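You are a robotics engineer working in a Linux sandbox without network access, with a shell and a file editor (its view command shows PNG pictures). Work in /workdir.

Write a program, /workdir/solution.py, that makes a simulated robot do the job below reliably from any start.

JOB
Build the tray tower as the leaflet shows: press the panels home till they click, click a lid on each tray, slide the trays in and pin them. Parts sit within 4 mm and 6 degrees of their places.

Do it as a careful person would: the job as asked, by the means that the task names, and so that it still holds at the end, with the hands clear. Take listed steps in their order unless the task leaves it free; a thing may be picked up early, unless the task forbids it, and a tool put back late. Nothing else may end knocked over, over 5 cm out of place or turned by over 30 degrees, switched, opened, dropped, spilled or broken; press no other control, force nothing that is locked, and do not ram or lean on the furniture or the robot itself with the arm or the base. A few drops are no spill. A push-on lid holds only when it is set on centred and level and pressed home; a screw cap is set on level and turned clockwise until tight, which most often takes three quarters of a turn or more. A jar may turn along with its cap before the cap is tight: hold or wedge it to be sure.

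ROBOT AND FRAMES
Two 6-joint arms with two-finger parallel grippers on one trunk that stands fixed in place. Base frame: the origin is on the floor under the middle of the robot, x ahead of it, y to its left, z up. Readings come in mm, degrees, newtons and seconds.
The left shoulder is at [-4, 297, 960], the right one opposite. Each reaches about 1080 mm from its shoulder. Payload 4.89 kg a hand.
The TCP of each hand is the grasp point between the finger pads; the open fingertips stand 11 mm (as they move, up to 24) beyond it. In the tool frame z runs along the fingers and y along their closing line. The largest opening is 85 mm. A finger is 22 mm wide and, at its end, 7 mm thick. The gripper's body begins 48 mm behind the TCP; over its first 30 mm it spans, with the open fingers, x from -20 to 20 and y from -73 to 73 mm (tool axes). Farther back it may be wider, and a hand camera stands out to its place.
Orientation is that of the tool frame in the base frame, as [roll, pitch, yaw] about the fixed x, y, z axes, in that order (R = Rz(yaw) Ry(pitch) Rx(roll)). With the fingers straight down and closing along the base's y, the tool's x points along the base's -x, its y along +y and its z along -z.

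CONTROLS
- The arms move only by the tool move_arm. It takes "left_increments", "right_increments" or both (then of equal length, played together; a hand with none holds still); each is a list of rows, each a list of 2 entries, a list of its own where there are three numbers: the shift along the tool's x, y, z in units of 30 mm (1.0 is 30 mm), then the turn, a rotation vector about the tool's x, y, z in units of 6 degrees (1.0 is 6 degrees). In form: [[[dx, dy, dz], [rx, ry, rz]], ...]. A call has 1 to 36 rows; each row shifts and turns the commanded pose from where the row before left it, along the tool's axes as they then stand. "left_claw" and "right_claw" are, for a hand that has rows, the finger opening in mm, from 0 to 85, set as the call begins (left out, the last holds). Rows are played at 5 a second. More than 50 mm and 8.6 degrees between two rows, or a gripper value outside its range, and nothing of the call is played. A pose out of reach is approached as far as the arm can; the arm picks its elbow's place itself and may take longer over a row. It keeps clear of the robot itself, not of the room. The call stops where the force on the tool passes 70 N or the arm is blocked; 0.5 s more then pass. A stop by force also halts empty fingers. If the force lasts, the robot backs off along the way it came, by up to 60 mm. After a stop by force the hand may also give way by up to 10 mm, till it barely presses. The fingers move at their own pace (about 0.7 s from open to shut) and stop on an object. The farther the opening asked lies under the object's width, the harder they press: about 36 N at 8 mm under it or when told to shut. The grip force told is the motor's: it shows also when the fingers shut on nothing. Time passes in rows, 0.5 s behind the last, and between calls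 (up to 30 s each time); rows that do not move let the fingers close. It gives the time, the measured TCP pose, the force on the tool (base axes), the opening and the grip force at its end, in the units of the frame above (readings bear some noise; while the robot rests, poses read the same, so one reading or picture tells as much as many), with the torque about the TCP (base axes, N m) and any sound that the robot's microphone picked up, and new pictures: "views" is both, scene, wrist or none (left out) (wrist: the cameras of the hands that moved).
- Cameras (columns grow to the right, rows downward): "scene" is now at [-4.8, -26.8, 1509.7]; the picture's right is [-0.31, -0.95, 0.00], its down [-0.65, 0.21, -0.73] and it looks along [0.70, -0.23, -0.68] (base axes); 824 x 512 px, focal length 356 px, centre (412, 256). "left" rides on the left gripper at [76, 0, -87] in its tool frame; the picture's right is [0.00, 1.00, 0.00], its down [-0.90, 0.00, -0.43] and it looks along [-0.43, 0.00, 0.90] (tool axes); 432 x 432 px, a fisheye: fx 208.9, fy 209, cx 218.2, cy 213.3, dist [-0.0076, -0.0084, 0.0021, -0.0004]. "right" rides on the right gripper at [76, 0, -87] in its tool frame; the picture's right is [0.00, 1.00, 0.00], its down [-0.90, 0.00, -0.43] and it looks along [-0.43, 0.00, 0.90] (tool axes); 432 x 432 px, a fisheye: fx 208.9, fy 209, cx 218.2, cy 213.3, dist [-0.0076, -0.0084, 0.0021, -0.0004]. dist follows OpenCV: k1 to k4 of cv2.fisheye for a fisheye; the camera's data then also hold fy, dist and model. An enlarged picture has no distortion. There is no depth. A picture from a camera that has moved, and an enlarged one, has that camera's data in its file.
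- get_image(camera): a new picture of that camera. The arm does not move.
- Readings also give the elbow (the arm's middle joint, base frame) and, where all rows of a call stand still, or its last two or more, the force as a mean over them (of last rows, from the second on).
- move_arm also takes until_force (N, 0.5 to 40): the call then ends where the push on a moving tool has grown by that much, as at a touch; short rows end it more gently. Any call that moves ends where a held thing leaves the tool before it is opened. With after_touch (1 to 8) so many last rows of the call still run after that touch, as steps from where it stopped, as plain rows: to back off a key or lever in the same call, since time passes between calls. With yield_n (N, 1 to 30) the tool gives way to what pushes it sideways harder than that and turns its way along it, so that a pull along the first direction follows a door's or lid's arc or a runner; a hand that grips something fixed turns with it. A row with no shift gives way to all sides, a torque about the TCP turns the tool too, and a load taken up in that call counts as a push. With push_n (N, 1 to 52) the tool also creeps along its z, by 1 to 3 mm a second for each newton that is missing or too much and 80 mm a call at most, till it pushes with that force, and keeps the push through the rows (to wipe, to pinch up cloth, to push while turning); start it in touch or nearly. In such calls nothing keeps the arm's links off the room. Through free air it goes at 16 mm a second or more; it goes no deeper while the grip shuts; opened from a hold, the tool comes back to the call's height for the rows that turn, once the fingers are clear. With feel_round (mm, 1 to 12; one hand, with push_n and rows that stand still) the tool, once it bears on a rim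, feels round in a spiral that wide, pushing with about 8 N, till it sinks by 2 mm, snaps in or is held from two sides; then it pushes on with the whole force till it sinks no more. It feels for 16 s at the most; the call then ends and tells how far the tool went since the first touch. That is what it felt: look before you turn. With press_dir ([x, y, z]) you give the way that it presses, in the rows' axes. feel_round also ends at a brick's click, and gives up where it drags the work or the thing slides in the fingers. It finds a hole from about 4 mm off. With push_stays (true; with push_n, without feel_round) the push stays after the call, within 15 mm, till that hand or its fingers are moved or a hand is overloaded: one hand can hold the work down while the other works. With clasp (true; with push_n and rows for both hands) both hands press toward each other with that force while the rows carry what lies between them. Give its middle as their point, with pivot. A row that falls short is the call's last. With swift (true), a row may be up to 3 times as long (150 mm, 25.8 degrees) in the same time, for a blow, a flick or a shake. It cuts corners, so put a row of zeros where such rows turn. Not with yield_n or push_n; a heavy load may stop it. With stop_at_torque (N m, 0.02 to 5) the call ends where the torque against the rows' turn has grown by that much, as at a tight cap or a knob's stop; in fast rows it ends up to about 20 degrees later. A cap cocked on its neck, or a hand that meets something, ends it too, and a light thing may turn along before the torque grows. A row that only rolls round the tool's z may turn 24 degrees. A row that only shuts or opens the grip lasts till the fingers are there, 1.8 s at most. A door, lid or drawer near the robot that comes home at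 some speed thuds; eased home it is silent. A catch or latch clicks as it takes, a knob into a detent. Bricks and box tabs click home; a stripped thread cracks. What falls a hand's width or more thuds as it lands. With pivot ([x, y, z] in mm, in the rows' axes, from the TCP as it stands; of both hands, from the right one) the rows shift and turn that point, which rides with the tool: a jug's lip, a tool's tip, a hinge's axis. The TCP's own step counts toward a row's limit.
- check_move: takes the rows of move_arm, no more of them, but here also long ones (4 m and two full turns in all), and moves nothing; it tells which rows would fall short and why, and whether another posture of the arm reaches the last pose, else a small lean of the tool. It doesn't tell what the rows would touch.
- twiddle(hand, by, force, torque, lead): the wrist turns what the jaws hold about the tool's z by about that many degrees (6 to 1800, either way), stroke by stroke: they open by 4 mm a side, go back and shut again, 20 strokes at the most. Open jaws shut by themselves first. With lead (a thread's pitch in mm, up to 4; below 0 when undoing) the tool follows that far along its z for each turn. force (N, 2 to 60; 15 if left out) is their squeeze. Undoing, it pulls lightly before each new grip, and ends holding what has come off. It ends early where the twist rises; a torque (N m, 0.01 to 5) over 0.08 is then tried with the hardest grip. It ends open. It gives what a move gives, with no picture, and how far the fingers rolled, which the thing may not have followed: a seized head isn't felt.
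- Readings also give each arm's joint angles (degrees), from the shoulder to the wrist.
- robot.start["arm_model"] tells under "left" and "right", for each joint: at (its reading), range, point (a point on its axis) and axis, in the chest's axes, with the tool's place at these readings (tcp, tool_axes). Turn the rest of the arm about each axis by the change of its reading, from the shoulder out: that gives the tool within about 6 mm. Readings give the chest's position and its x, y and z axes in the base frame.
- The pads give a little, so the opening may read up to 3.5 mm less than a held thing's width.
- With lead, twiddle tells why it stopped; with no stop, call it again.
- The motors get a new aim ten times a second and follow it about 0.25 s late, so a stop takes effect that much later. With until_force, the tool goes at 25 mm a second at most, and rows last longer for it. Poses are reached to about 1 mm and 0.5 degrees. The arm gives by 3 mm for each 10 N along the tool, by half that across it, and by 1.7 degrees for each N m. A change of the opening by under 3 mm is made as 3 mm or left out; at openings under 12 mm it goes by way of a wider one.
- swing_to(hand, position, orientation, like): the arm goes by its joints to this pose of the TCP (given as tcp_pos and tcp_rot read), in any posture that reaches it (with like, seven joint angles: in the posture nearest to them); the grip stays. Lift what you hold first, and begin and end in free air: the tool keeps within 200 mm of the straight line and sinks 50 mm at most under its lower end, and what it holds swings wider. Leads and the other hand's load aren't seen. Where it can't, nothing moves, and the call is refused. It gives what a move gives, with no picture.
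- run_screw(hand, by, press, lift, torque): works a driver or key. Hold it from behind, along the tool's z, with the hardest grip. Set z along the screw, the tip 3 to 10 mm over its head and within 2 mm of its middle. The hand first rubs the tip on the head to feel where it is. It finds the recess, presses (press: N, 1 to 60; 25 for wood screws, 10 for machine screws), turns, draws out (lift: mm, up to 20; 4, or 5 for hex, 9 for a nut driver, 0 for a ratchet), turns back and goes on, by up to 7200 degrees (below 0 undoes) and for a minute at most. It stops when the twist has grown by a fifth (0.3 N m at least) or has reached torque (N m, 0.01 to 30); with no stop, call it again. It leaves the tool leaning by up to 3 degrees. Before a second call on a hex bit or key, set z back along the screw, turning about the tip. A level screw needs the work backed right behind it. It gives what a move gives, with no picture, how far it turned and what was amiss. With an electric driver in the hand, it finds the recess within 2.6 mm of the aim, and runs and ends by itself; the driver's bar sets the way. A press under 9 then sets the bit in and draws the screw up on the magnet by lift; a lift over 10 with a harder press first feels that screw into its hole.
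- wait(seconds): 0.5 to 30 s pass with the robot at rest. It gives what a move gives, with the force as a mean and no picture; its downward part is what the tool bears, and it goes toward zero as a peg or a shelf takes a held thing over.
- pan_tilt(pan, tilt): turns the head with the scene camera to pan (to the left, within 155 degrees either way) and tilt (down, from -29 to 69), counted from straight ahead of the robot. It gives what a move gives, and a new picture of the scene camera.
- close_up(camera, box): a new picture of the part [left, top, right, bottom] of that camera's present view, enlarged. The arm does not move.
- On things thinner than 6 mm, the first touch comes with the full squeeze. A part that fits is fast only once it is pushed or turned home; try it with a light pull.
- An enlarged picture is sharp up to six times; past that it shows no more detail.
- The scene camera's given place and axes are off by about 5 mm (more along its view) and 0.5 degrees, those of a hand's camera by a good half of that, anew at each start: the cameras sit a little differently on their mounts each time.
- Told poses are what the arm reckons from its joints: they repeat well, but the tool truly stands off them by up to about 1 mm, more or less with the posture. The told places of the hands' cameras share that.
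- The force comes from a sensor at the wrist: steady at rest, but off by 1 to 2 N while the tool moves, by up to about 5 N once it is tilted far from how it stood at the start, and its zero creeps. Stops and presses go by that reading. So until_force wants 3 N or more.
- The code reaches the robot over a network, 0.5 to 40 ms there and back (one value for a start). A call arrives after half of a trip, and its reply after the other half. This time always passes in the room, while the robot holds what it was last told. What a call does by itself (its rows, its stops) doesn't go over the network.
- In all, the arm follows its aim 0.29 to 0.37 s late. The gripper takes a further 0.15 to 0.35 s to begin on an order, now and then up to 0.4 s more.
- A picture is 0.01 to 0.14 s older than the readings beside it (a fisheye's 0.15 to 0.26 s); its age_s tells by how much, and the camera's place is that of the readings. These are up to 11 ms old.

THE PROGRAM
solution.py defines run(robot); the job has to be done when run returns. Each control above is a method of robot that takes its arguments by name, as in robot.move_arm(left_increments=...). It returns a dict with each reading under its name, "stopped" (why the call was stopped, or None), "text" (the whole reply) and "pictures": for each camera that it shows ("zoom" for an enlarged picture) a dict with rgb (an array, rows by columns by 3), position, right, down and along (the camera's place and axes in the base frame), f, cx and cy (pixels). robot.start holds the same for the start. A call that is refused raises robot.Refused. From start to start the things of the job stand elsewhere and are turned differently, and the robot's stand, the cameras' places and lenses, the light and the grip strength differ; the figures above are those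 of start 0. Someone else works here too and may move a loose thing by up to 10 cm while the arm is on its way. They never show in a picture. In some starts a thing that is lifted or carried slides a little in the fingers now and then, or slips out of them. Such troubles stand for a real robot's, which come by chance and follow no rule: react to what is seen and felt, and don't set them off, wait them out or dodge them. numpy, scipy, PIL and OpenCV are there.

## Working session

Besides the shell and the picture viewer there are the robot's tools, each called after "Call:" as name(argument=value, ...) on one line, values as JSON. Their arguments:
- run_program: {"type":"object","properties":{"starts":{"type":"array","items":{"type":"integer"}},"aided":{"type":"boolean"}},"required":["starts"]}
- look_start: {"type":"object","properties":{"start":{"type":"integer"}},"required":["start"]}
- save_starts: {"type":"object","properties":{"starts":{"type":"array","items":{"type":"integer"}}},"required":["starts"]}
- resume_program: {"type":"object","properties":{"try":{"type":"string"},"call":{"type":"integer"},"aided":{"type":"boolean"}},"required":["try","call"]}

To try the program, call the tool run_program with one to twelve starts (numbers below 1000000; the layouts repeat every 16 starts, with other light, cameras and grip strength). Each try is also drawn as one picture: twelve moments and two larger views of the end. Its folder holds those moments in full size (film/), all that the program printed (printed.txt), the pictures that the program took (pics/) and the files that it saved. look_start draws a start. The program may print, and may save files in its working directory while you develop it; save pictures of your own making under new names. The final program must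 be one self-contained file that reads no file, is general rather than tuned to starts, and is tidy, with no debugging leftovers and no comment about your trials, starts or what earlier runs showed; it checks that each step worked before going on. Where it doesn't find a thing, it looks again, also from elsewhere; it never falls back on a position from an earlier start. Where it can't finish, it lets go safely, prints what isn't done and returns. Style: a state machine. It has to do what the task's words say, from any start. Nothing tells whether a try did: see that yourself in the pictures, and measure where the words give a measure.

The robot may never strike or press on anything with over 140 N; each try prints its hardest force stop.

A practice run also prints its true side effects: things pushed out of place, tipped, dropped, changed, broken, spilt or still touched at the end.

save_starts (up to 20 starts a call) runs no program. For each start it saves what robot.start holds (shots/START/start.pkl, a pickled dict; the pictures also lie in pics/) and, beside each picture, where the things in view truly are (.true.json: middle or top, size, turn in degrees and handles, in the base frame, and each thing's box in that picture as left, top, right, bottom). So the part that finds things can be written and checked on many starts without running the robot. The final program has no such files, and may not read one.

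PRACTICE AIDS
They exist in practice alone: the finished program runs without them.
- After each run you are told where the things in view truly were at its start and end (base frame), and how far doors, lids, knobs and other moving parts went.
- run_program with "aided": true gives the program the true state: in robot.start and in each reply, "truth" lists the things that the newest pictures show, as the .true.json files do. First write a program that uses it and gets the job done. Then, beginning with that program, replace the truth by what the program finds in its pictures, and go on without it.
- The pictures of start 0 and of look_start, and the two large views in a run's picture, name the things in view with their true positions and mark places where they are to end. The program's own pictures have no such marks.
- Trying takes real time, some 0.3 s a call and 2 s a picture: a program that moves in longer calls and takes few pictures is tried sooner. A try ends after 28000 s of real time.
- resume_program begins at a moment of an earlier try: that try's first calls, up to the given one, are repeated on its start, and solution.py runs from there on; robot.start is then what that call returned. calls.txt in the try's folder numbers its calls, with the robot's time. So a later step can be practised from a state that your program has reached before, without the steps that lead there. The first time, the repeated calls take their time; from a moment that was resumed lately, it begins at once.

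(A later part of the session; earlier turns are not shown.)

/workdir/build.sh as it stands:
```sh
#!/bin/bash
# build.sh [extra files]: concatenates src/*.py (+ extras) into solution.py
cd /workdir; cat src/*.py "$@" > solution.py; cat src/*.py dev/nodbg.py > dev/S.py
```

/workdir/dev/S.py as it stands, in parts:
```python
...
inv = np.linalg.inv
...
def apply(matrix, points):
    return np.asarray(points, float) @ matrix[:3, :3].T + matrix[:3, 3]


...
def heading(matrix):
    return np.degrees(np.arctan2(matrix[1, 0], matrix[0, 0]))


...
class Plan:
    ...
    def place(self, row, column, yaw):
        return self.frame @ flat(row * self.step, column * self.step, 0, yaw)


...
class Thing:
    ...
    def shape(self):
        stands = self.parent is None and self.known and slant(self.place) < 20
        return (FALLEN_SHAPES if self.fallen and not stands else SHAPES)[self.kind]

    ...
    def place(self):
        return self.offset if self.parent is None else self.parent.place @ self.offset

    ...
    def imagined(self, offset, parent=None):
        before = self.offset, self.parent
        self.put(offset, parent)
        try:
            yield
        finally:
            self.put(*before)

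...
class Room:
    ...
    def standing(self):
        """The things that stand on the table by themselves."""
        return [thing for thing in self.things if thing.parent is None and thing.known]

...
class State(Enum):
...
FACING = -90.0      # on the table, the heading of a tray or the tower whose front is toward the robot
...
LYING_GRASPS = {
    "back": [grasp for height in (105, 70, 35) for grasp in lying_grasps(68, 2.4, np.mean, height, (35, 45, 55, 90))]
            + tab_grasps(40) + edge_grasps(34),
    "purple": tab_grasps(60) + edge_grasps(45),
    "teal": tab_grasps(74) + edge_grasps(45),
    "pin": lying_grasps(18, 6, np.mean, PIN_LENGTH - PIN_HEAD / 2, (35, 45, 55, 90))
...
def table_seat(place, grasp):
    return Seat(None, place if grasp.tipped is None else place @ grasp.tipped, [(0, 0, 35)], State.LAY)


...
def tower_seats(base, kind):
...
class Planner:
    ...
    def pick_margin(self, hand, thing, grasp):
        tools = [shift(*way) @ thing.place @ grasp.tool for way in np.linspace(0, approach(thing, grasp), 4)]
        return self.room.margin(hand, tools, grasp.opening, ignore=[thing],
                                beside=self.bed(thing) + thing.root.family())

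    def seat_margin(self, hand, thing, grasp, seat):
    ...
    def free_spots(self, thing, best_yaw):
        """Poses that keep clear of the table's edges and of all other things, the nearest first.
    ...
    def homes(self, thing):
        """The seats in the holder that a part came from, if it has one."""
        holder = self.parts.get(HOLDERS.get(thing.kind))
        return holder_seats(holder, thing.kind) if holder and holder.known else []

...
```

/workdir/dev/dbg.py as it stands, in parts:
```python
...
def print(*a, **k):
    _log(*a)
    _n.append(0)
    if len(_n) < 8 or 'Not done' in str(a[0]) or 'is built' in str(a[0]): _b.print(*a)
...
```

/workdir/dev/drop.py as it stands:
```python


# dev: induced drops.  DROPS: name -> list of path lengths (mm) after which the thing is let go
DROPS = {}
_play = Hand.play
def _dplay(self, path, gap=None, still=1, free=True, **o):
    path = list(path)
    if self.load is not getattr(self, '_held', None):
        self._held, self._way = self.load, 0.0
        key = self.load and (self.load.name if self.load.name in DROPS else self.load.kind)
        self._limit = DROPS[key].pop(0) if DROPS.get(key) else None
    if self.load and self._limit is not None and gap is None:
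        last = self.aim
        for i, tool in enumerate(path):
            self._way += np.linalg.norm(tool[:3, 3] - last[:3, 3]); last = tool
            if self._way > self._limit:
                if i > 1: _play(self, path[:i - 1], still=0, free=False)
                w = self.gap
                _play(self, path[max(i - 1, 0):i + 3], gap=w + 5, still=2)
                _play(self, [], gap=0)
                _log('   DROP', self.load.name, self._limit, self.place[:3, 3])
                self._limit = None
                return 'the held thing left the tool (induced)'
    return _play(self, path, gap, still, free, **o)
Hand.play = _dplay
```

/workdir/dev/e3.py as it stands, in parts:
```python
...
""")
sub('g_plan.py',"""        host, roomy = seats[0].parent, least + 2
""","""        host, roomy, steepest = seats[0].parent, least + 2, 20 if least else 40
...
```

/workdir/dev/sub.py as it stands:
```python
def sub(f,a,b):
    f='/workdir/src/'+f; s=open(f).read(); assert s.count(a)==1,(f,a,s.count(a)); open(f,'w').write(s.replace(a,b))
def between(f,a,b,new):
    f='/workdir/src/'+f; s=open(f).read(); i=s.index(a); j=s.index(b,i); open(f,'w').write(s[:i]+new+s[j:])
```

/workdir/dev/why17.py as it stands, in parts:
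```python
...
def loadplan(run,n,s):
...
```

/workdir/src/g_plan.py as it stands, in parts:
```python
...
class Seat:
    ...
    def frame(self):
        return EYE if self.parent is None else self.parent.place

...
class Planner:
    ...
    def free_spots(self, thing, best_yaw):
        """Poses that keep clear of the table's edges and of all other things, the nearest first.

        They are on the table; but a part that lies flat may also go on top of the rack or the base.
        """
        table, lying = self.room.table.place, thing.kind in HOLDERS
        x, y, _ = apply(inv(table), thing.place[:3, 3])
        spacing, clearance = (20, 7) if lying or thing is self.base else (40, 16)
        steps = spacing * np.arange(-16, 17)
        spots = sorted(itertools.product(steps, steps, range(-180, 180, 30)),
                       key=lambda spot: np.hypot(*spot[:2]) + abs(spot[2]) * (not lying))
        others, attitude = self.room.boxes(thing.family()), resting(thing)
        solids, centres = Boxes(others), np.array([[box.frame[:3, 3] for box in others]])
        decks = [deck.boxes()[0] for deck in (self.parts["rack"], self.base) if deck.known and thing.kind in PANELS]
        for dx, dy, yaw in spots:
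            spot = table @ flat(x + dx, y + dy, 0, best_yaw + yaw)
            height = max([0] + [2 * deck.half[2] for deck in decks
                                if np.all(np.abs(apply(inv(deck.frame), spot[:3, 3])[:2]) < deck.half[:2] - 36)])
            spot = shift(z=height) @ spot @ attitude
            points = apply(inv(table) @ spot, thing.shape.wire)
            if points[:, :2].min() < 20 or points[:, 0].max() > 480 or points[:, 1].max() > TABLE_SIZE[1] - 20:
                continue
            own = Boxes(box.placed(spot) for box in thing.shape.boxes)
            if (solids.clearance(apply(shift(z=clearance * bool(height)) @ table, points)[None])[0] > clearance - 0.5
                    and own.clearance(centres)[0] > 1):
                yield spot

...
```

View /workdir/m0.png

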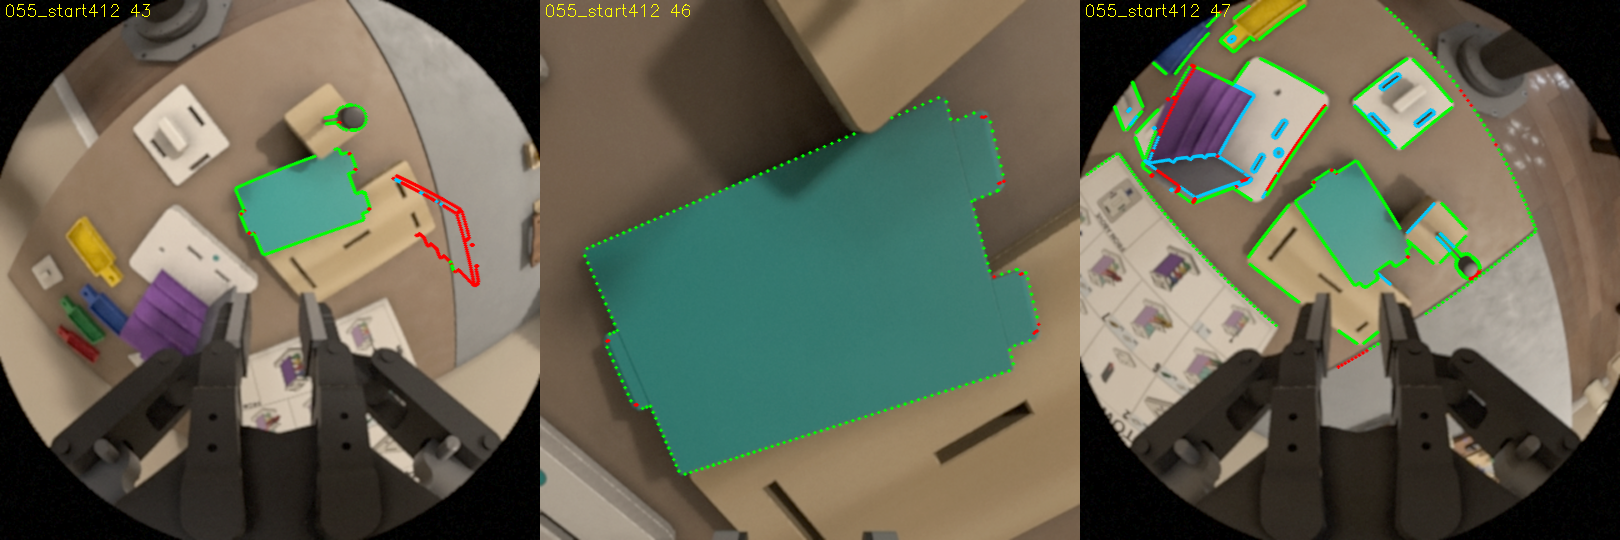

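```bash
cd /workdir/dev && cat why17.py; cat x8.py; cat ../src/f_motion.py | sed -n 1,230p
```

```text
exec(open('tplan.py').read().split("if __name__")[0])
def loadplan(run,n,s):
    name,st,hs,fav=pickle.load(open(f'/workdir/runs/{run}/p{n:03d}.pkl','rb'))
    link=Link(FakeRobot(start(s%16))); parts=make_parts(); room=Room(list(parts.values()))
    hands=[Hand(h,link,room) for h in HANDS]; hands[0].other,hands[1].other=hands[::-1]
    allp=dict(parts,table=room.table)
    for k,v in st.items():
        t=allp[k]; t.put(v['offset'],allp.get(v['parent'])); t.doubt,t.fallen,t.fitted,t.last=v['doubt'],v['fallen'],v['fitted'],v['last']
    for h,(r,a,c,u) in zip(hands,hs): h.rests_at(r); h.aim=a; h.calibrated=c; h.usable=u
    pl=Planner(room,parts,hands); pl.favourite=[h for h in hands if h.name==fav][0]
    return name,pl
if __name__=='__main__':
    run=sys.argv[1]; name,pl=loadplan(run,int(sys.argv[2]),int(run.split('start')[1])); room=pl.room
    for t in room.fallen():
        print(t.name,apply(inv(room.table.place),t.middle),(inv(room.table.place)@t.place)[:3,:3].round(2).tolist())
        for h in pl.hands:
            print(h.name,' '.join(f'w{g.width}l{g.lean}{"t" if g.tipped is not None else ""}:{why(room,h,t.place@g.tool,g.opening,beside=room.things,skip=t)}/{pl.pick_margin(h,t,g):.0f}' for g in sorted(grasps_of(t),key=lambda g:-pl.pick_margin(h,t,g))[:9]))
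    t0=time.time(); m=pl.next_move(name); print(m and describe(m,pl),time.time()-t0)
from v import *
exec(open('tplan.py').read().split("def statics")[0])
run='/workdir/runs/028_start17'
name,stt,hs,fav=pickle.load(open(sorted(glob.glob(run+'/p*.pkl'))[0],'rb'))
T=stt['table']['offset']; print('later',T[:3,3],heading(T))
b=Builder(FakeRobot(start(1))); f=sorted(glob.glob(run+'/pics/*_scene.png'))[1]; print(f)
d=json.load(open(f[:-4]+'.json')); d['rgb']=np.array(Image.open(f).convert('RGB')); ims=[]
for g in (8,30):
    balls=np.vstack([h.arm.solve(r[0])[2]+(0,0,0,g) for h,r in zip(b.hands,hs)]); boxes=[x.placed(r[0],8) for r in hs for x in gripper_boxes(85)]
    pic=Picture(d,EYE,boxes,balls); ahead=pic.frame[:3,2]
    place,score=find_table([pic],np.degrees(np.arctan2(ahead[1],ahead[0]))+15)
    f=Fit(b.room.table.members(), place, pic, (16, 16, 4, 0.2, 0.2, 2)); print(score,f.quality,f.agreement,f.count,f.place[:3,3],heading(f.place),place[:3,3],heading(place)); ims.append(draw([f],1.2))
mont(ims,'/workdir/m0.png',1)


# ---------------------------------------------------------------- what is where, and moving among it

class Setback(Exception):
    """A step did not go as planned."""


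class NoWay(Setback):
    """A hand has no clear way to a pose; it has not moved."""


class Thing:
    """A part. It stands by itself, or rides on its parent: another part or a hand."""

    def __init__(self, name, kind=None):
        self.name, self.kind = name, kind or name
        self.parent, self.offset, self.children = None, None, []
        self.doubt = 0.0     # how far its place may be off
        self.last = None     # where it was before it went missing
        self.losses = 0      # how often it has gone missing since it was last picked up
        self.fallen = False  # it lies or leans anyhow, or was picked up so
        self.fitted = False  # it has been checked in its final seat

    @property
    def shape(self):
        stands = self.parent is None and self.known and slant(self.place) < 20
        return (FALLEN_SHAPES if self.fallen and not stands else SHAPES)[self.kind]

    @property
    def place(self):
        return self.offset if self.parent is None else self.parent.place @ self.offset

    @property
    def root(self):
        return self.parent.root if isinstance(self.parent, Thing) else self

    @property
    def known(self):
        return self.root.offset is not None

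    def put(self, offset, parent=None):
        if isinstance(self.parent, Thing):
            self.parent.children.remove(self)
        self.parent, self.offset = parent, None if offset is None else squared(offset)
        if isinstance(parent, Thing):
            parent.children.append(self)

    @property
    def middle(self):
        return apply(self.place, self.shape.middle)

    def go_missing(self):
        self.last, self.losses = self.place, self.losses + 1
        self.put(None)

    @contextmanager
    def imagined(self, offset, parent=None):
        before = self.offset, self.parent
        self.put(offset, parent)
        try:
            yield
        finally:
            self.put(*before)

    def family(self):
        return [self] + [thing for child in self.children for thing in child.family()]

    def members(self):
        """The shapes of this part and of all that rides on it, with their poses in its frame."""
        return [(self.shape, EYE)] + [(shape, child.offset @ offset)
                                      for child in self.children for shape, offset in child.members()]

    def wire(self):
        return np.vstack([apply(offset, shape.wire) for shape, offset in self.members()])

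    def boxes(self, grow=0.0):
        return placed_boxes(self.shape, self.place.tobytes(), grow)


@lru_cache(maxsize=500)
def placed_boxes(shape, place, grow):
    return [box.placed(np.frombuffer(place).reshape(4, 4), grow) for box in shape.boxes]


class Room:
    """The table with the wall at its right edge, and the things on it."""

    def __init__(self, things):
        self.table = Thing("table")
        self.things = things
        self.bumps = []   # tool poses at which a travelling hand met something

    def standing(self):
        """The things that stand on the table by themselves."""
        return [thing for thing in self.things if thing.parent is None and thing.known]

    def missing(self):
        return [thing for thing in self.things if thing.parent is None and not thing.known]

    def strays(self):
        """The loose parts that have been seen and lost again."""
        return [thing for thing in self.missing() if thing.kind in LOOSE and thing.last is not None]

    def fallen(self):
        """The things that lie or lean anyhow, the uppermost first."""
        return sorted((thing for thing in self.standing() if thing.fallen), key=lambda thing: -thing.middle[2])

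    def boxes(self, without=(), grow=0.0):
        return [box for thing in self.things if thing.known and thing not in without for box in thing.boxes(grow)]

    def keep_out(self):
        """The next table and the back of this one; all of it, as long as something tall has not been found."""
        depth, width = TABLE_SIZE
        zones = [Box((0, depth), (width + 15, 2 * width), (-20, 150)),
                 Box((depth - 40, depth), (0, 2 * width), (0, 900))]
        missing = {thing.kind for thing in self.missing()}
        if missing & {"rack", "block", "base"} or (missing & set(HOLDERS) and not self.fallen()):
            zones.append(Box((30, depth), (0, width), (-20, 185)))
        if "leaflet" in missing:
            zones.append(Box((430, depth), (150, width), (0, 280)))
        return [zone.placed(self.table.place) for zone in zones]

    def margins(self, hand, tools, gap, load=None, ignore=(), beside=(), zones=True):
        """For each tool pose, the room to spare before the arm, the hand or its load meets a limit.

        load is a thing with its pose in the tool frame. Things in ignore count for nothing; those in beside
        are worked on: the load may touch them, the pads may graze them, and the rest of the hand may come close.
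        """
        tools = np.asarray(tools)
        joints, spare, balls = hand.arm.solve(tools)
        low, high = hand.arm.limits.T
        centres, radii = balls[..., :3], balls[0, :, 3]
        to_table = inv(self.table.place)
        on_table = apply(to_table, centres)
        margins = [3 * np.minimum(joints - low - 4, high - joints - 4).min(axis=1), spare - 7,
                   3 * (62 - np.abs(joints[:, 4] - 90)),
                   (on_table[..., 1] - radii - 7 - self.table.doubt).min(axis=1),
                   (on_table[..., 2] - radii - 30).min(axis=1),
                   (np.hypot(centres[..., 0], centres[..., 1]) - radii - 130).min(axis=1)]
        if np.min(margins) < -25:
            return np.min(margins, axis=0)

        points, slack = gripper_points(round(gap))
        touching = slack < 2
        pads = np.flatnonzero(touching)
        if load:
            wire = apply(load[1], load[0].wire())
            points, slack = np.vstack([points, wire]), np.r_[slack, np.full(len(wire), 1.5)]
            touching = np.r_[touching, np.ones(len(wire), bool)]
            ignore = list(ignore) + load[0].family()
        points = points @ tools[:, :3, :3].transpose(0, 2, 1) + tools[:, None, :3, 3]
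        on_table = apply(to_table, points)
        wall = on_table[..., 1] - self.table.doubt
        margins += [np.where(touching, 4 * wall, wall - 8).min(axis=1),
                    np.where(touching, 10 * on_table[..., 2] + 35, 4 * (on_table[..., 2] - slack)).min(axis=1)]

        other = hand.other.resting_balls()
        margins += [[ball_gap(some, other, radii) - 30 for some in centres],
                    [min(ball_gap(some[::7], other) - 30, ball_gap(some[::7], own[:24]) - 12)
                     for some, own in zip(points, balls)]]

        things = [thing for thing in self.things if thing.known and thing not in ignore]
        worked_on = Boxes(box for thing in things if thing in beside for box in thing.boxes())
        rest = Boxes([box for thing in things if thing not in beside for box in thing.boxes(thing.root.doubt)]
                     + (self.keep_out() if zones else []))
        margins += [rest.clearance(centres, radii + 12), worked_on.clearance(centres, radii + 12),
                    rest.clearance(points, slack), 4 * worked_on.clearance(points[:, ~touching], slack[~touching], 8),
                    15 * worked_on.clearance(points[:, pads], 0, 1) + 15]
        return np.min(margins, axis=0)

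    def margin(self, *args, **options):
        return self.margins(*args, **options).min()

    def route(self, hand, start, goal, gap, load):
        """Tool poses from start to goal, clear of everything; None if there is no way."""
        ends = [self.margin(hand, [end], gap, load) for end in (start, goal)]
        if ends[1] < -3:
            return None

        def attempt(stops):
            path = [start]
            for stop in stops:
                leg = glide(hand.arm, path[-1], stop)
                if leg is None:
                    return None
                path += leg
            places = np.array(path)[:, :3, 3]
            if any(np.linalg.norm(place - bump[:3, 3]) < min(40, np.linalg.norm(place - places[0]))
                   for bump in self.bumps for place in places):
                return None
            needed = np.minimum(12, np.min([end - 1.5 + 0.1 * np.linalg.norm(places - tool[:3, 3], axis=1)
                                            for end, tool in zip(ends, (start, goal))], axis=0))
            for some in (slice(2, None, 5), slice(None)):
                if len(path[some]) and np.any(self.margins(hand, path[some], gap, load) < needed[some]):
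                    return None
            return path

        def raised(tool, height, back=0.0):
            toward = unit((hand.foot - tool[:3, 3]) * (1, 1, 0))
            return shift(*(back * toward + (0, 0, max(height - tool[2, 3], 0)))) @ tool

        def ways():
            yield [goal]
            top = max(start[2, 3], goal[2, 3])
            for back, rise in itertools.product((0, 50), (0, 25, 50, 80, 120, 170, 230)):
                yield [raised(start, top + rise, back), raised(goal, top + rise, back), goal]
            chance = np.random.default_rng(0)
            for _ in range(150):
                height = top + chance.uniform(0, 220)
                middle = (start[:3, 3] + goal[:3, 3]) / 2 + chance.uniform(-160, 160, 3)
                via = shift(middle[0], middle[1], height) @ pointing(chance.uniform(-180, 180), chance.uniform(-15, 15))
                yield [raised(start, chance.uniform(start[2, 3], height), chance.choice((0, 40))), via,
                       raised(goal, chance.uniform(goal[2, 3], height), chance.choice((0, 40))), goal]

        return next(filter(None, map(attempt, ways())), None)


def ball_gap(points, balls, radii=0.0):
    """The least distance between balls round the points and other balls (x, y, z, radius)."""
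    return ((cdist(points, balls[:, :3]) - balls[:, 3]).min(axis=1) - radii).min()


@lru_cache(maxsize=None)
def gripper_points(gap):
    """Points on the gripper, and the distance that each is to keep from things."""
    wires = [box.wire(8 if i < 2 else 16) for i, box in enumerate(gripper_boxes(gap))]
    return np.vstack(wires), np.hstack([np.full(len(wire), 1.5 if i < 2 else 4.0) for i, wire in enumerate(wires)])
```

```bash
cd /workdir/dev && time python3 why17.py 055_start412 48; sed -n 230,432p ../src/f_motion.py
```

```text
teal [224.83 645.75  17.7 ] [[0.22, 0.97, -0.11], [0.03, -0.12, -0.99], [-0.97, 0.22, -0.06]]
left w30l90:bare30/30 w30l105:bare30/30 w30l90:bare30/30 w30l105:bare30/30 w30l45:purple-13/-16 w30l45:purple-13/-16 w74l105:block-32/-32 w74l105:block-32/-32 w30l37:base-48/-33
right w30l90:bare30/30 w30l105:bare30/30 w30l90:bare30/30 w30l105:bare30/30 w30l45:purple-13/-16 w30l45:purple-13/-16 w30l37:purple-24/-24 w74l105:block-32/-32 w74l105:block-32/-32
None 4.095722913742065

def line(start, goal, step):
    """Evenly spaced poses on the straight way, without the start."""
    spin = Rotation.from_matrix(start[:3, :3].T @ goal[:3, :3]).as_rotvec(degrees=True)
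    way = goal[:3, 3] - start[:3, 3]
    count = int(max(1, np.ceil(max(np.linalg.norm(way) / step, np.linalg.norm(spin) / min(step, 7)))))
    return [shift(*(way * share)) @ start @ from_twist(np.r_[0, 0, 0, spin * share])
            for share in np.arange(1, count + 1) / count]


def glide(arm, start, goal):
    """Poses on the straight way that ease in and out, rolling the way round that the wrist allows."""
    axis = np.cross(start[:3, 2], goal[:3, 2])
    swing = unit(axis) * np.degrees(np.arctan2(np.linalg.norm(axis), start[:3, 2] @ goal[:3, 2]))
    roll = heading(inv(from_twist(np.r_[0, 0, 0, swing]) @ start) @ goal)
    way = goal[:3, 3] - start[:3, 3]
    if max(np.linalg.norm(way), abs(roll), np.linalg.norm(swing)) < 0.01:
        return []
    for total in (roll, roll - np.copysign(360, roll)):
        count = 1 + int(1.4 * max(np.linalg.norm(way) / 44, np.hypot(total, np.linalg.norm(swing)) / 8)) + 1
        time = np.arange(1, count + 1) / count
        path = [pose(from_twist(np.r_[0, 0, 0, swing * share])[:3, :3] @ start[:3, :3], start[:3, 3] + way * share)
                @ turn("z", total * share) for share in time - 0.45 * np.sin(2 * np.pi * time) / (2 * np.pi)]
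        if np.abs(np.diff(arm.solve(np.array([start] + path))[0][:, 5])).max() < 90:
            return path
    return None


class Hand:
    """One arm with its gripper and camera."""

    def __init__(self, name, link, room):
        self.name, self.link, self.room = name, link, room
        start = link.robot.start
        self.arm = Arm(start["arm_model"][name], np.array(start["chest position"]))
        self.foot = self.arm.foot * self.arm.mirror
        self.lens = Picture(start["pictures"][name])
        self.correction = EYE
        self.calibrated = False
        self.usable = True
        self.aim = self.place
        self.rest, self.rest_balls = None, None
        self.other = None
        self.load = None
        self.pinch = None   # the point, in the tool frame, about which the load can swing

    @property
    def place(self):
        reading = self.link.reading
        return pose(Rotation.from_euler("xyz", reading[self.name + "_tcp_rot"], degrees=True).as_matrix(),
                    reading[self.name + "_tcp_pos"])

    @property
    def gap(self):
        return float(np.clip(self.link.reading[self.name + "_finger_gap"], 0, OPEN))

    @property
    def force(self):
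        return np.array(self.link.reading[self.name + "_ft_force"])

    def carrying(self):
        return self.load and (self.load, self.load.offset)

    def balls(self, tool):
        body = [np.r_[apply(tool, centre), radius] for centre, radius in
                (((0, 0, -10), 62), ((0, 0, -70), 78), ((80, 0, -100), 30))]
        return np.vstack([self.arm.solve(tool)[2], body])

    def resting_balls(self):
        """The room that this arm takes up while the other one works."""
        return self.balls(self.place) if self.rest is None else self.rest_balls

    def rests_at(self, tool):
        self.rest, self.rest_balls = tool, self.balls(tool)

    def play(self, path, gap=None, still=1, free=True, **options):
        """Runs through the poses. Returns why the robot stopped, or None. free: the tool touches nothing."""
        path = list(path)
        path += [path[-1] if path else self.aim] * still
        if gap is not None:
            options[self.name + "_claw"] = float(np.clip(gap, 0, OPEN))
        stopped = None
        while path and not stopped:
            rows = []
            for tool in path[:36]:
                twist = to_twist(inv(self.aim) @ tool)
                rows.append([(twist[:3] / 30).tolist(), (twist[3:] / 6).tolist()])
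                self.aim = tool
            path = path[36:]
            stopped = self.link.call("move_arm", **{self.name + "_increments": rows}, **options)["stopped"]
        distance, angle = difference(self.aim, self.place)
        if stopped or "push_n" in options or (free and (distance > 3 or angle > 1.2)):
            self.aim = self.place
        elif free:
            self.aim = self.aim @ from_twist(0.25 * to_twist(inv(self.aim) @ self.place))
        return stopped

    def slide_by(self, way, step=5.0, **options):
        """Shifts the tool in a straight line, maybe in touch with something."""
        return self.play(line(self.aim, shift(*way) @ self.aim, step), free=False, **options)

    def settle(self, goal, point):
        """Creeps up on the goal until the point, given in the tool frame, is where it belongs."""
        self.play(line(self.aim, goal, 5))
        for _ in range(4):
            miss = apply(goal, point) - apply(self.place, point)
            if np.linalg.norm(miss * (1, 1, 0.5)) < 0.3:
                return
            self.play([shift(*(0.8 * miss)) @ self.aim], free=False)

    def travel(self, goal, gap=None):
        """Goes to the goal round everything that is known."""
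        if gap is not None and gap < self.gap - 10:
            self.play([], gap)
            if self.gap > gap + 6:
                self.play([], self.gap + 10)
                raise Setback(f"the {self.name} fingers have something between them")
        for _ in range(2):
            path = self.room.route(self, self.aim, goal, max(gap or 0, self.gap), self.carrying())
            if path is None:
                raise NoWay(f"the {self.name} hand finds no clear way")
            stopped = self.play(path[1:], gap)
            if stopped:
                if "left the tool" not in stopped:
                    self.room.bumps.append(self.place)
                raise Setback(f"the {self.name} hand was stopped on its way: {stopped}")
            distance, angle = difference(goal, self.place)
            if distance < 3 and angle < 1.5:
                return
        raise Setback(f"the {self.name} hand does not get to its goal")

    def rise(self, height):
        """Goes straight up until the hand and its load are this high over the table, if the arm reaches."""
        lowest = self.aim[2, 3] - 25
        if self.load:
            lowest = min(lowest, apply(self.load.place, self.load.wire())[:, 2].min())
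        if lowest < TABLE_HEIGHT + height:
            path = line(self.aim, shift(z=TABLE_HEIGHT + height - lowest) @ self.aim, 15)
            margins = np.array([self.room.margin(self, [tool], self.gap, ignore=self.room.things, zones=False)
                                for tool in path])
            self.play(itertools.compress(path, np.cumprod(margins > min(0, margins[0] - 2))))

    def face(self, point, views, bearing=None, above=15.0):
        """Goes to the first of the views of the point that it can reach: (yaw, pitch, distance) of the camera.

        The yaw counts from the bearing, or else from the line between the shoulder and the point. The point comes
        to lie the given angle above the picture's middle, away from the fingers.
        """
        if bearing is None:
            bearing = np.degrees(np.arctan2(point[1] - self.foot[1], point[0] - self.foot[0]))

        def tool_for(yaw, pitch, distance):
            tool = pointing(bearing + yaw, pitch + above - CAMERA_TILT)
            sight = tool @ CAMERA @ turn("x", above)
            return shift(*(point - distance * sight[:3, 2] - sight[:3, 3])) @ tool

        def overhangs(tool):   # should a load slip, it is to land on the table
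            return self.load is not None and (inv(self.room.table.place) @ tool)[0, 3] < 60

        for tool in sorted(itertools.starmap(tool_for, views), key=overhangs):
            if self.room.margin(self, [tool], self.gap, self.carrying()) > 10:
                with suppress(NoWay):
                    self.travel(tool)
                    return True
        return False

    def picture(self, points=None):
        """The whole picture of this hand's camera, or an enlarged one of the points."""
        self.lens.frame = self.place @ CAMERA @ self.correction
        boxes = [box.placed(self.place, 1.5) for box in gripper_boxes(self.gap)[:-1]]
        return Picture(self.link.picture(self.name, self.lens, points), self.correction, boxes,
                       self.other.resting_balls())


class Link:
    """The calls to the robot, with its latest readings and the clicks that it has heard."""

    def __init__(self, robot):
        self.robot = robot
        self.reading = dict(robot.start)
        self.clicks = 0

    def call(self, control, **arguments):
        try:
            reply = getattr(self.robot, control)(**arguments)
        except self.robot.Refused as refusal:
            raise Setback(f"{control} was refused: {refusal}") from refusal
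        self.reading.update(reply)
        self.clicks += sum(text.count("snap") + text.count("click")
                           for text in reply["text"].splitlines() if text.startswith("heard"))
        return reply

    def picture(self, camera, view, points):
        if points is None:
            return self.call("get_image", camera=camera)["pictures"][camera]
        pixels = view.project(points)
        size = np.array(view.rgb.shape[1::-1])
        reach = size if view.bend is None else 0.85 * view.focal
        low = np.maximum(np.maximum(pixels.min(axis=0) - 5, view.middle - reach), 0)
        high = np.minimum(np.minimum(pixels.max(axis=0) + 5, view.middle + reach), size - 1)
        if np.any(high - low < 12):
            raise Setback(f"the {camera} camera does not face what it is to look at")
        return self.call("close_up", camera=camera, box=np.r_[low, high].astype(int).tolist())["pictures"]["zoom"]
real	0m7.726s
user	0m7.509s
sys	0m0.396s
```

```bash
cd /workdir/dev && cat > x19.py <<'EOF'
exec(open('why17.py').read().split("if __name__")[0].replace('.split("if __name__")','.split("if __name"+"__")')) if False else None
import why17
from why17 import *
name,pl=loadplan('055_start412',48,412); room=pl.room; t=pl.parts['teal']
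T=room.table.place
for x in room.standing(): print(x.name, apply(inv(T),x.middle), heading(inv(T)@x.place), x.doubt)
spots=list(itertools.islice(pl.free_spots(t,FACING),800)); print(len(spots))
holds=[(pl.pick_margin(h,t,g),c,h,g) for c,h,g in pl.holds(t,State.LAY)]; holds=[h for h in holds if h[0]>=0]
seats=tower_seats(pl.base,'teal'); homes=pl.homes(t)
for sp in spots[:60]:
    ms=[pl.seat_margin(h,t,g,table_seat(sp,g)) for _,_,h,g in holds]
    with t.imagined(sp):
        best=max((pl.pick_margin(h,t,g),h.name,g.width,g.lean) for _,h,g in pl.holds(t,State.PRESS))
    print(apply(inv(T)@sp,t.shape.middle),(inv(T)@sp)[:2,2],round(max(ms)),best)
for goal in (seats,homes[:1],homes[1:]):
    print([(h.name,g.width,g.lean,round(pl.seat_margin(h,t,g,goal[0]))) for h in pl.hands for g in LYING_GRASPS['teal'] if g.tipped is None and (t.place@g.tool)[2,2]<-.3 and g.lean<100])
EOF
python3 x19.py
```

```text
rack [302.33 686.81  10.39] -82.40116046971302 0.0
block [149.2  708.87  23.56] 101.17705748665037 0.0
green [205.58 167.24   7.14] -91.62891877176179 0.0
yellow [130.59 333.74   8.2 ] 90.46594479721949 0.0
red [247.68  74.92   7.06] -74.559029958522 2.833594491053862
blue [219.5  255.71   8.12] -84.85594911979389 0.0
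leaflet [515.19 490.31 131.94] 0.950231737125996 1.7552093393975252
base [238.21 464.54   8.76] -75.69716673025538 0.0
top [ 78.18 559.9   16.89] -85.91758713854325 0.0
teal [224.83 645.75  17.7 ] 7.724611146299242 0.0
lid 1 [364.78 231.02   6.97] 169.83535995756782 1.9639094026172237
lid 2 [ 86.72 176.92   7.97] 170.05893153206992 0.0
lid 3 [351.19 332.71   7.11] 74.86684367926506 1.6728693048096834
lid 4 [442.81  85.78   7.82] -177.44338752904324 4.504190577091045
0
[('left', 30, 30, 30), ('left', 30, 37, 30), ('left', 30, 45, 30), ('left', 30, 30, 30), ('left', 30, 37, 30), ('left', 30, 45, 30), ('left', 30, 90, -35), ('left', 30, 90, -35), ('left', 74, 90, -193), ('left', 74, 90, -193), ('left', 74, 75, -118), ('left', 74, 75, -118), ('right', 30, 30, 22), ('right', 30, 37, 9), ('right', 30, 45, -3), ('right', 30, 30, 30), ('right', 30, 37, 28), ('right', 30, 45, 17), ('right', 30, 90, -63), ('right', 30, 90, -63), ('right', 74, 90, -69), ('right', 74, 90, -69), ('right', 74, 75, -25), ('right', 74, 75, -25)]
[('left', 30, 30, 30), ('left', 30, 37, 28), ('left', 30, 45, 23), ('left', 30, 30, 30), ('left', 30, 37, 26), ('left', 30, 45, 7), ('left', 30, 90, -71), ('left', 30, 90, -71), ('left', 74, 90, -73), ('left', 74, 90, -73), ('left', 74, 75, -38), ('left', 74, 75, -38), ('right', 30, 30, -173), ('right', 30, 37, -189), ('right', 30, 45, -208), ('right', 30, 30, -173), ('right', 30, 37, -189), ('right', 30, 45, -208), ('right', 30, 90, -323), ('right', 30, 90, -323), ('right', 74, 90, -320), ('right', 74, 90, -320), ('right', 74, 75, -269), ('right', 74, 75, -269)]
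[('left', 30, 30, -18), ('left', 30, 37, -18), ('left', 30, 45, -27), ('left', 30, 30, -18), ('left', 30, 37, -18), ('left', 30, 45, -27), ('left', 30, 90, -140), ('left', 30, 90, -140), ('left', 74, 90, -137), ('left', 74, 90, -137), ('left', 74, 75, -82), ('left', 74, 75, -82), ('right', 30, 30, -24), ('right', 30, 37, -18), ('right', 30, 45, 3), ('right', 30, 30, -24), ('right', 30, 37, -18), ('right', 30, 45, 3), ('right', 30, 90, -75), ('right', 30, 90, -75), ('right', 74, 90, -182), ('right', 74, 90, -182), ('right', 74, 75, -59), ('right', 74, 75, -59)]
```

```bash
cd /workdir/dev && PYTHONPATH=. python3 - <<'EOF'
from sub import *
sub('g_plan.py','height = max([0] + [2 * deck.half[2] for deck in decks\n','height = max([0] + [deck.frame[2, 3] + deck.half[2] - spot[2, 3] for deck in decks\n')
EOF
cd /workdir && ./build.sh dev/dbg.py dev/drop.py dev/drop4.py; cd dev; python3 x19.py | sed -n '15,45p' | cut -c1-150; python3 why17.py 055_start412 48 | tail -1; cat tfall.py | head -70; cat toss.py | head -40
```

```text
148
[291.25 709.19  24.89] [-0.  1.] 27 (np.float64(30.0), 'left', 74, 90)
[291.25 709.19  24.89] [-0.5   0.87] 30 (np.float64(30.0), 'left', 74, 75)
[291.25 709.19  24.89] [-0.87  0.5 ] 30 (np.float64(30.0), 'left', 74, 75)
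[291.25 709.19  24.89] [-1. -0.] 8 (np.float64(30.0), 'left', 74, 75)
[291.25 709.19  24.89] [-0.87 -0.5 ] 30 (np.float64(30.0), 'right', 30, 90)
[291.25 709.19  24.89] [-0.5  -0.87] 30 (np.float64(30.0), 'right', 30, 90)
[291.25 709.19  24.89] [ 0. -1.] 30 (np.float64(30.0), 'left', 30, 90)
[291.25 709.19  24.89] [ 0.5  -0.87] 30 (np.float64(23.19775646779931), 'left', 74, 75)
[291.25 709.19  24.89] [ 0.87 -0.5 ] 30 (np.float64(16.0), 'left', 74, 90)
[291.25 709.19  24.89] [1. 0.] 30 (np.float64(7.470412784699931), 'left', 74, 75)
[291.25 709.19  24.89] [0.87 0.5 ] 30 (np.float64(28.0), 'left', 74, 75)
[291.25 709.19  24.89] [0.5  0.87] 30 (np.float64(30.0), 'right', 74, 90)
[291.25 689.19  24.89] [-0.  1.] 30 (np.float64(30.0), 'left', 74, 90)
[291.25 689.19  24.89] [-0.5   0.87] 30 (np.float64(30.0), 'left', 74, 75)
[291.25 689.19  24.89] [-0.87  0.5 ] 30 (np.float64(30.0), 'left', 74, 75)
[291.25 689.19  24.89] [-1. -0.] 11 (np.float64(30.0), 'left', 74, 75)
[291.25 689.19  24.89] [-0.87 -0.5 ] 30 (np.float64(30.0), 'right', 30, 90)
[291.25 689.19  24.89] [-0.5  -0.87] 30 (np.float64(30.0), 'right', 30, 90)
[291.25 689.19  24.89] [ 0. -1.] 30 (np.float64(30.0), 'left', 74, 75)
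[291.25 689.19  24.89] [ 0.5  -0.87] 30 (np.float64(30.0), 'left', 74, 90)
[291.25 689.19  24.89] [ 0.87 -0.5 ] 30 (np.float64(4.0), 'right', 74, 90)
[291.25 689.19  24.89] [1. 0.] 30 (np.float64(11.39035702524734), 'left', 74, 75)
[291.25 689.19  24.89] [0.87 0.5 ] 30 (np.float64(16.26040142686793), 'left', 30, 90)
[291.25 689.19  24.89] [0.5  0.87] 30 (np.float64(30.0), 'right', 74, 90)
[291.25 729.19  24.89] [-0.  1.] 7 (np.float64(30.0), 'left', 74, 90)
[291.25 729.19  24.89] [-0.5   0.87] 13 (np.float64(30.0), 'left', 74, 75)
[291.25 729.19  24.89] [-0.87  0.5 ] 23 (np.float64(30.0), 'left', 74, 75)
[291.25 729.19  24.89] [-1. -0.] 8 (np.float64(30.0), 'left', 74, 75)
[291.25 729.19  24.89] [-0.87 -0.5 ] 30 (np.float64(30.0), 'right', 30, 90)
[291.25 729.19  24.89] [-0.5  -0.87] 30 (np.float64(30.0), 'left', 30, 90)
teal>TABLE(107,-40) l w30 l90 m30/28 0.4653639793395996
from tplan import *
from multiprocessing import Pool
def setup(s):
    link,parts,room,hands=world(s); T=room.table.place
    for h,out,off,z in ((hands[0],380,55 if heading(T)>20 else 30,1200),(hands[1],380,8,1200)):
        P=flat(h.foot[0],h.foot[1],z,heading(T)+off)@shift(x=out); y=apply(inv(T),P[:3,3])[1]; P=T@shift(y=max(0,230-y))@inv(T)@P
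        h.rests_at(shift(*P[:3,3])@pointing(heading(T))); h.aim=h.rest
    pl=Planner(room,parts,hands); pl.favourite=min(hands,key=lambda h:np.linalg.norm(h.foot-apply(T,(200,330,0)))); pl.favourite.calibrated=True
    return parts,room,hands,pl
def do(m,pl):
    m.thing.put(m.seat.offset,m.seat.parent); m.thing.fallen=m.seat.parent is None and m.thing.kind in HOLDERS
    pl.favourite=m.hand; m.hand.calibrated=True
    if m.seat.parent is pl.base: m.thing.fitted=True
def drop(t,room,rng,pl):
    a=t.place[:3,3]; b=pl.base.place[:3,3]; others=Boxes(room.boxes([t])); t.fallen=True
    g=np.array(list(itertools.product((-3,3),np.linspace(-1,1,12)*t.shape.boxes[0].half[1],np.linspace(0,132,18)))); g=np.vstack([g,t.shape.wire])
    while True:
        c=a+(b-a)*rng.uniform(0,1)+rng.normal(size=3)*60
        t.put(turn('y',rng.choice([90,-90]) if t.kind!='pin' else -90)); P=flat(c[0],c[1],740+2.7*(t.kind=='pin'),rng.uniform(-180,180))@resting(t)
        q=apply(inv(room.table.place)@P,g)
        if q[:,1].min()<3 or q[:,0].min()<10 or q[:,1].max()>833: continue
        for z in (0,18):
            if others.clearance(apply(shift(z=z)@P,g)[None])[0]>-.1:
                if z and others.clearance(apply(shift(z=z-6)@P,t.shape.middle)[None,None])[0]>6: break
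                t.put(shift(z=z)@P); return z
def job(a):
    s,name,seed=a; rng=np.random.default_rng([s,seed,len(name)]); parts,room,hands,pl=setup(s)
    for n in STEPS[:STEPS.index(name)]:
        while not parts[n].fitted: do(pl.next_move(n),pl)
    t=parts[name]; z=drop(t,room,rng,pl); out=f'{s} {name} {seed} z{z} up{t.place[2,0]:+.0f}: '; t0=time.time()
    for k in range(5):
        m=pl.next_move(name)
        if m is None: out+='NONE!!! '+('' if not pl.can_pick([t],0) else 'canpick'); break
        ok=room.route(m.hand,m.hand.aim,shift(*approach(m.thing,m.grasp))@m.thing.place@m.grasp.tool,m.grasp.opening,None)
        out+=describe(m,pl).replace(' l',f' a{m.grasp.lean} l',1)+('' if ok else ' NOWAY!!!')+'; '; do(m,pl)
        if t.fitted: break
    return out+f' {time.time()-t0:.0f}s'
if __name__=='__main__':
    with Pool(2) as P:
        for l in P.imap(job,[(s,n,int(sys.argv[1])) for n in sys.argv[2:] for s in range(16)]): print(l,flush=True)


# dev: overturns flat parts on purpose, then lets the program right them
STEPS = ("green",)
MOST_TRIES = 14
def _tip(yaw, far, tilt, thing):
    side = turn("z", yaw); T = side @ shift(x=far) @ turn("y", tilt) @ shift(x=-far) @ inv(side)
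    return shift(z=-apply(T, thing.wire())[:, 2].min()) @ T
class Tosser(Builder):
    def plan(self):
        if self.hand.load or self.lost() or self.room.fallen():
            return Builder.plan(self)
        if self.last: _log('RIGHTED', self.last, self.link.reading['clock'])
        if not self.todo:
            return State.FINISH
        self.tries.clear()
        name, how = self.last = self.todo.pop(0)
        thing = self.parts[name]
        tips = {'edge': [_tip(y, 27, 88, thing) for y in (0, 180)],
                'over': [_tip(y, 44, 100, thing) for y in (90, -90)],
                'side': [_tip(y, 27, 104, thing) for y in (0, 180)]}[how]
        holds = [(h, g._replace(tipped=T)) for _, h, g in self.planner.holds(thing, State.LAY) for T in tips
                 if h is self.hand and not g.askew and (T @ g.tool)[2, 2] < -0.4 and self.planner.pick_margin(h, thing, g) > 2]
        spots = list(itertools.islice(self.planner.free_spots(thing, FACING), 1500))
        others = Boxes(self.room.boxes(thing.family()))
        spots = [p for p in spots if others.clearance(apply(p, thing.wire())[None], 0, 60)[0] > 45] + spots[:100]
        for i in self.rng.permutation(len(spots))[:300]:
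            for h, g in holds:
                seat = table_seat(shift(z=12 * (how != 'edge')) @ spots[i], g)
                m = Move(thing, seat, h, g)
                if self.planner.seat_margin(h, thing, g, seat) > 2 and self.planner.has_way(m):
                    _log('TOSS', name, how); self.move, self.misses = m, 0
                    return State.PICK
        _log('NOTOSS', name, how, len(holds)); self.last = None
        return State.PLAN
_res = Planner.rescues
Planner.rescues = lambda self, thing, seats, least: _res(self, thing, [], least)
def run(robot):
    b = Tosser(robot); b.last = None
    b.rng = np.random.default_rng(int(robot.start['pictures']['scene']['rgb'].sum()) % 100000)
```

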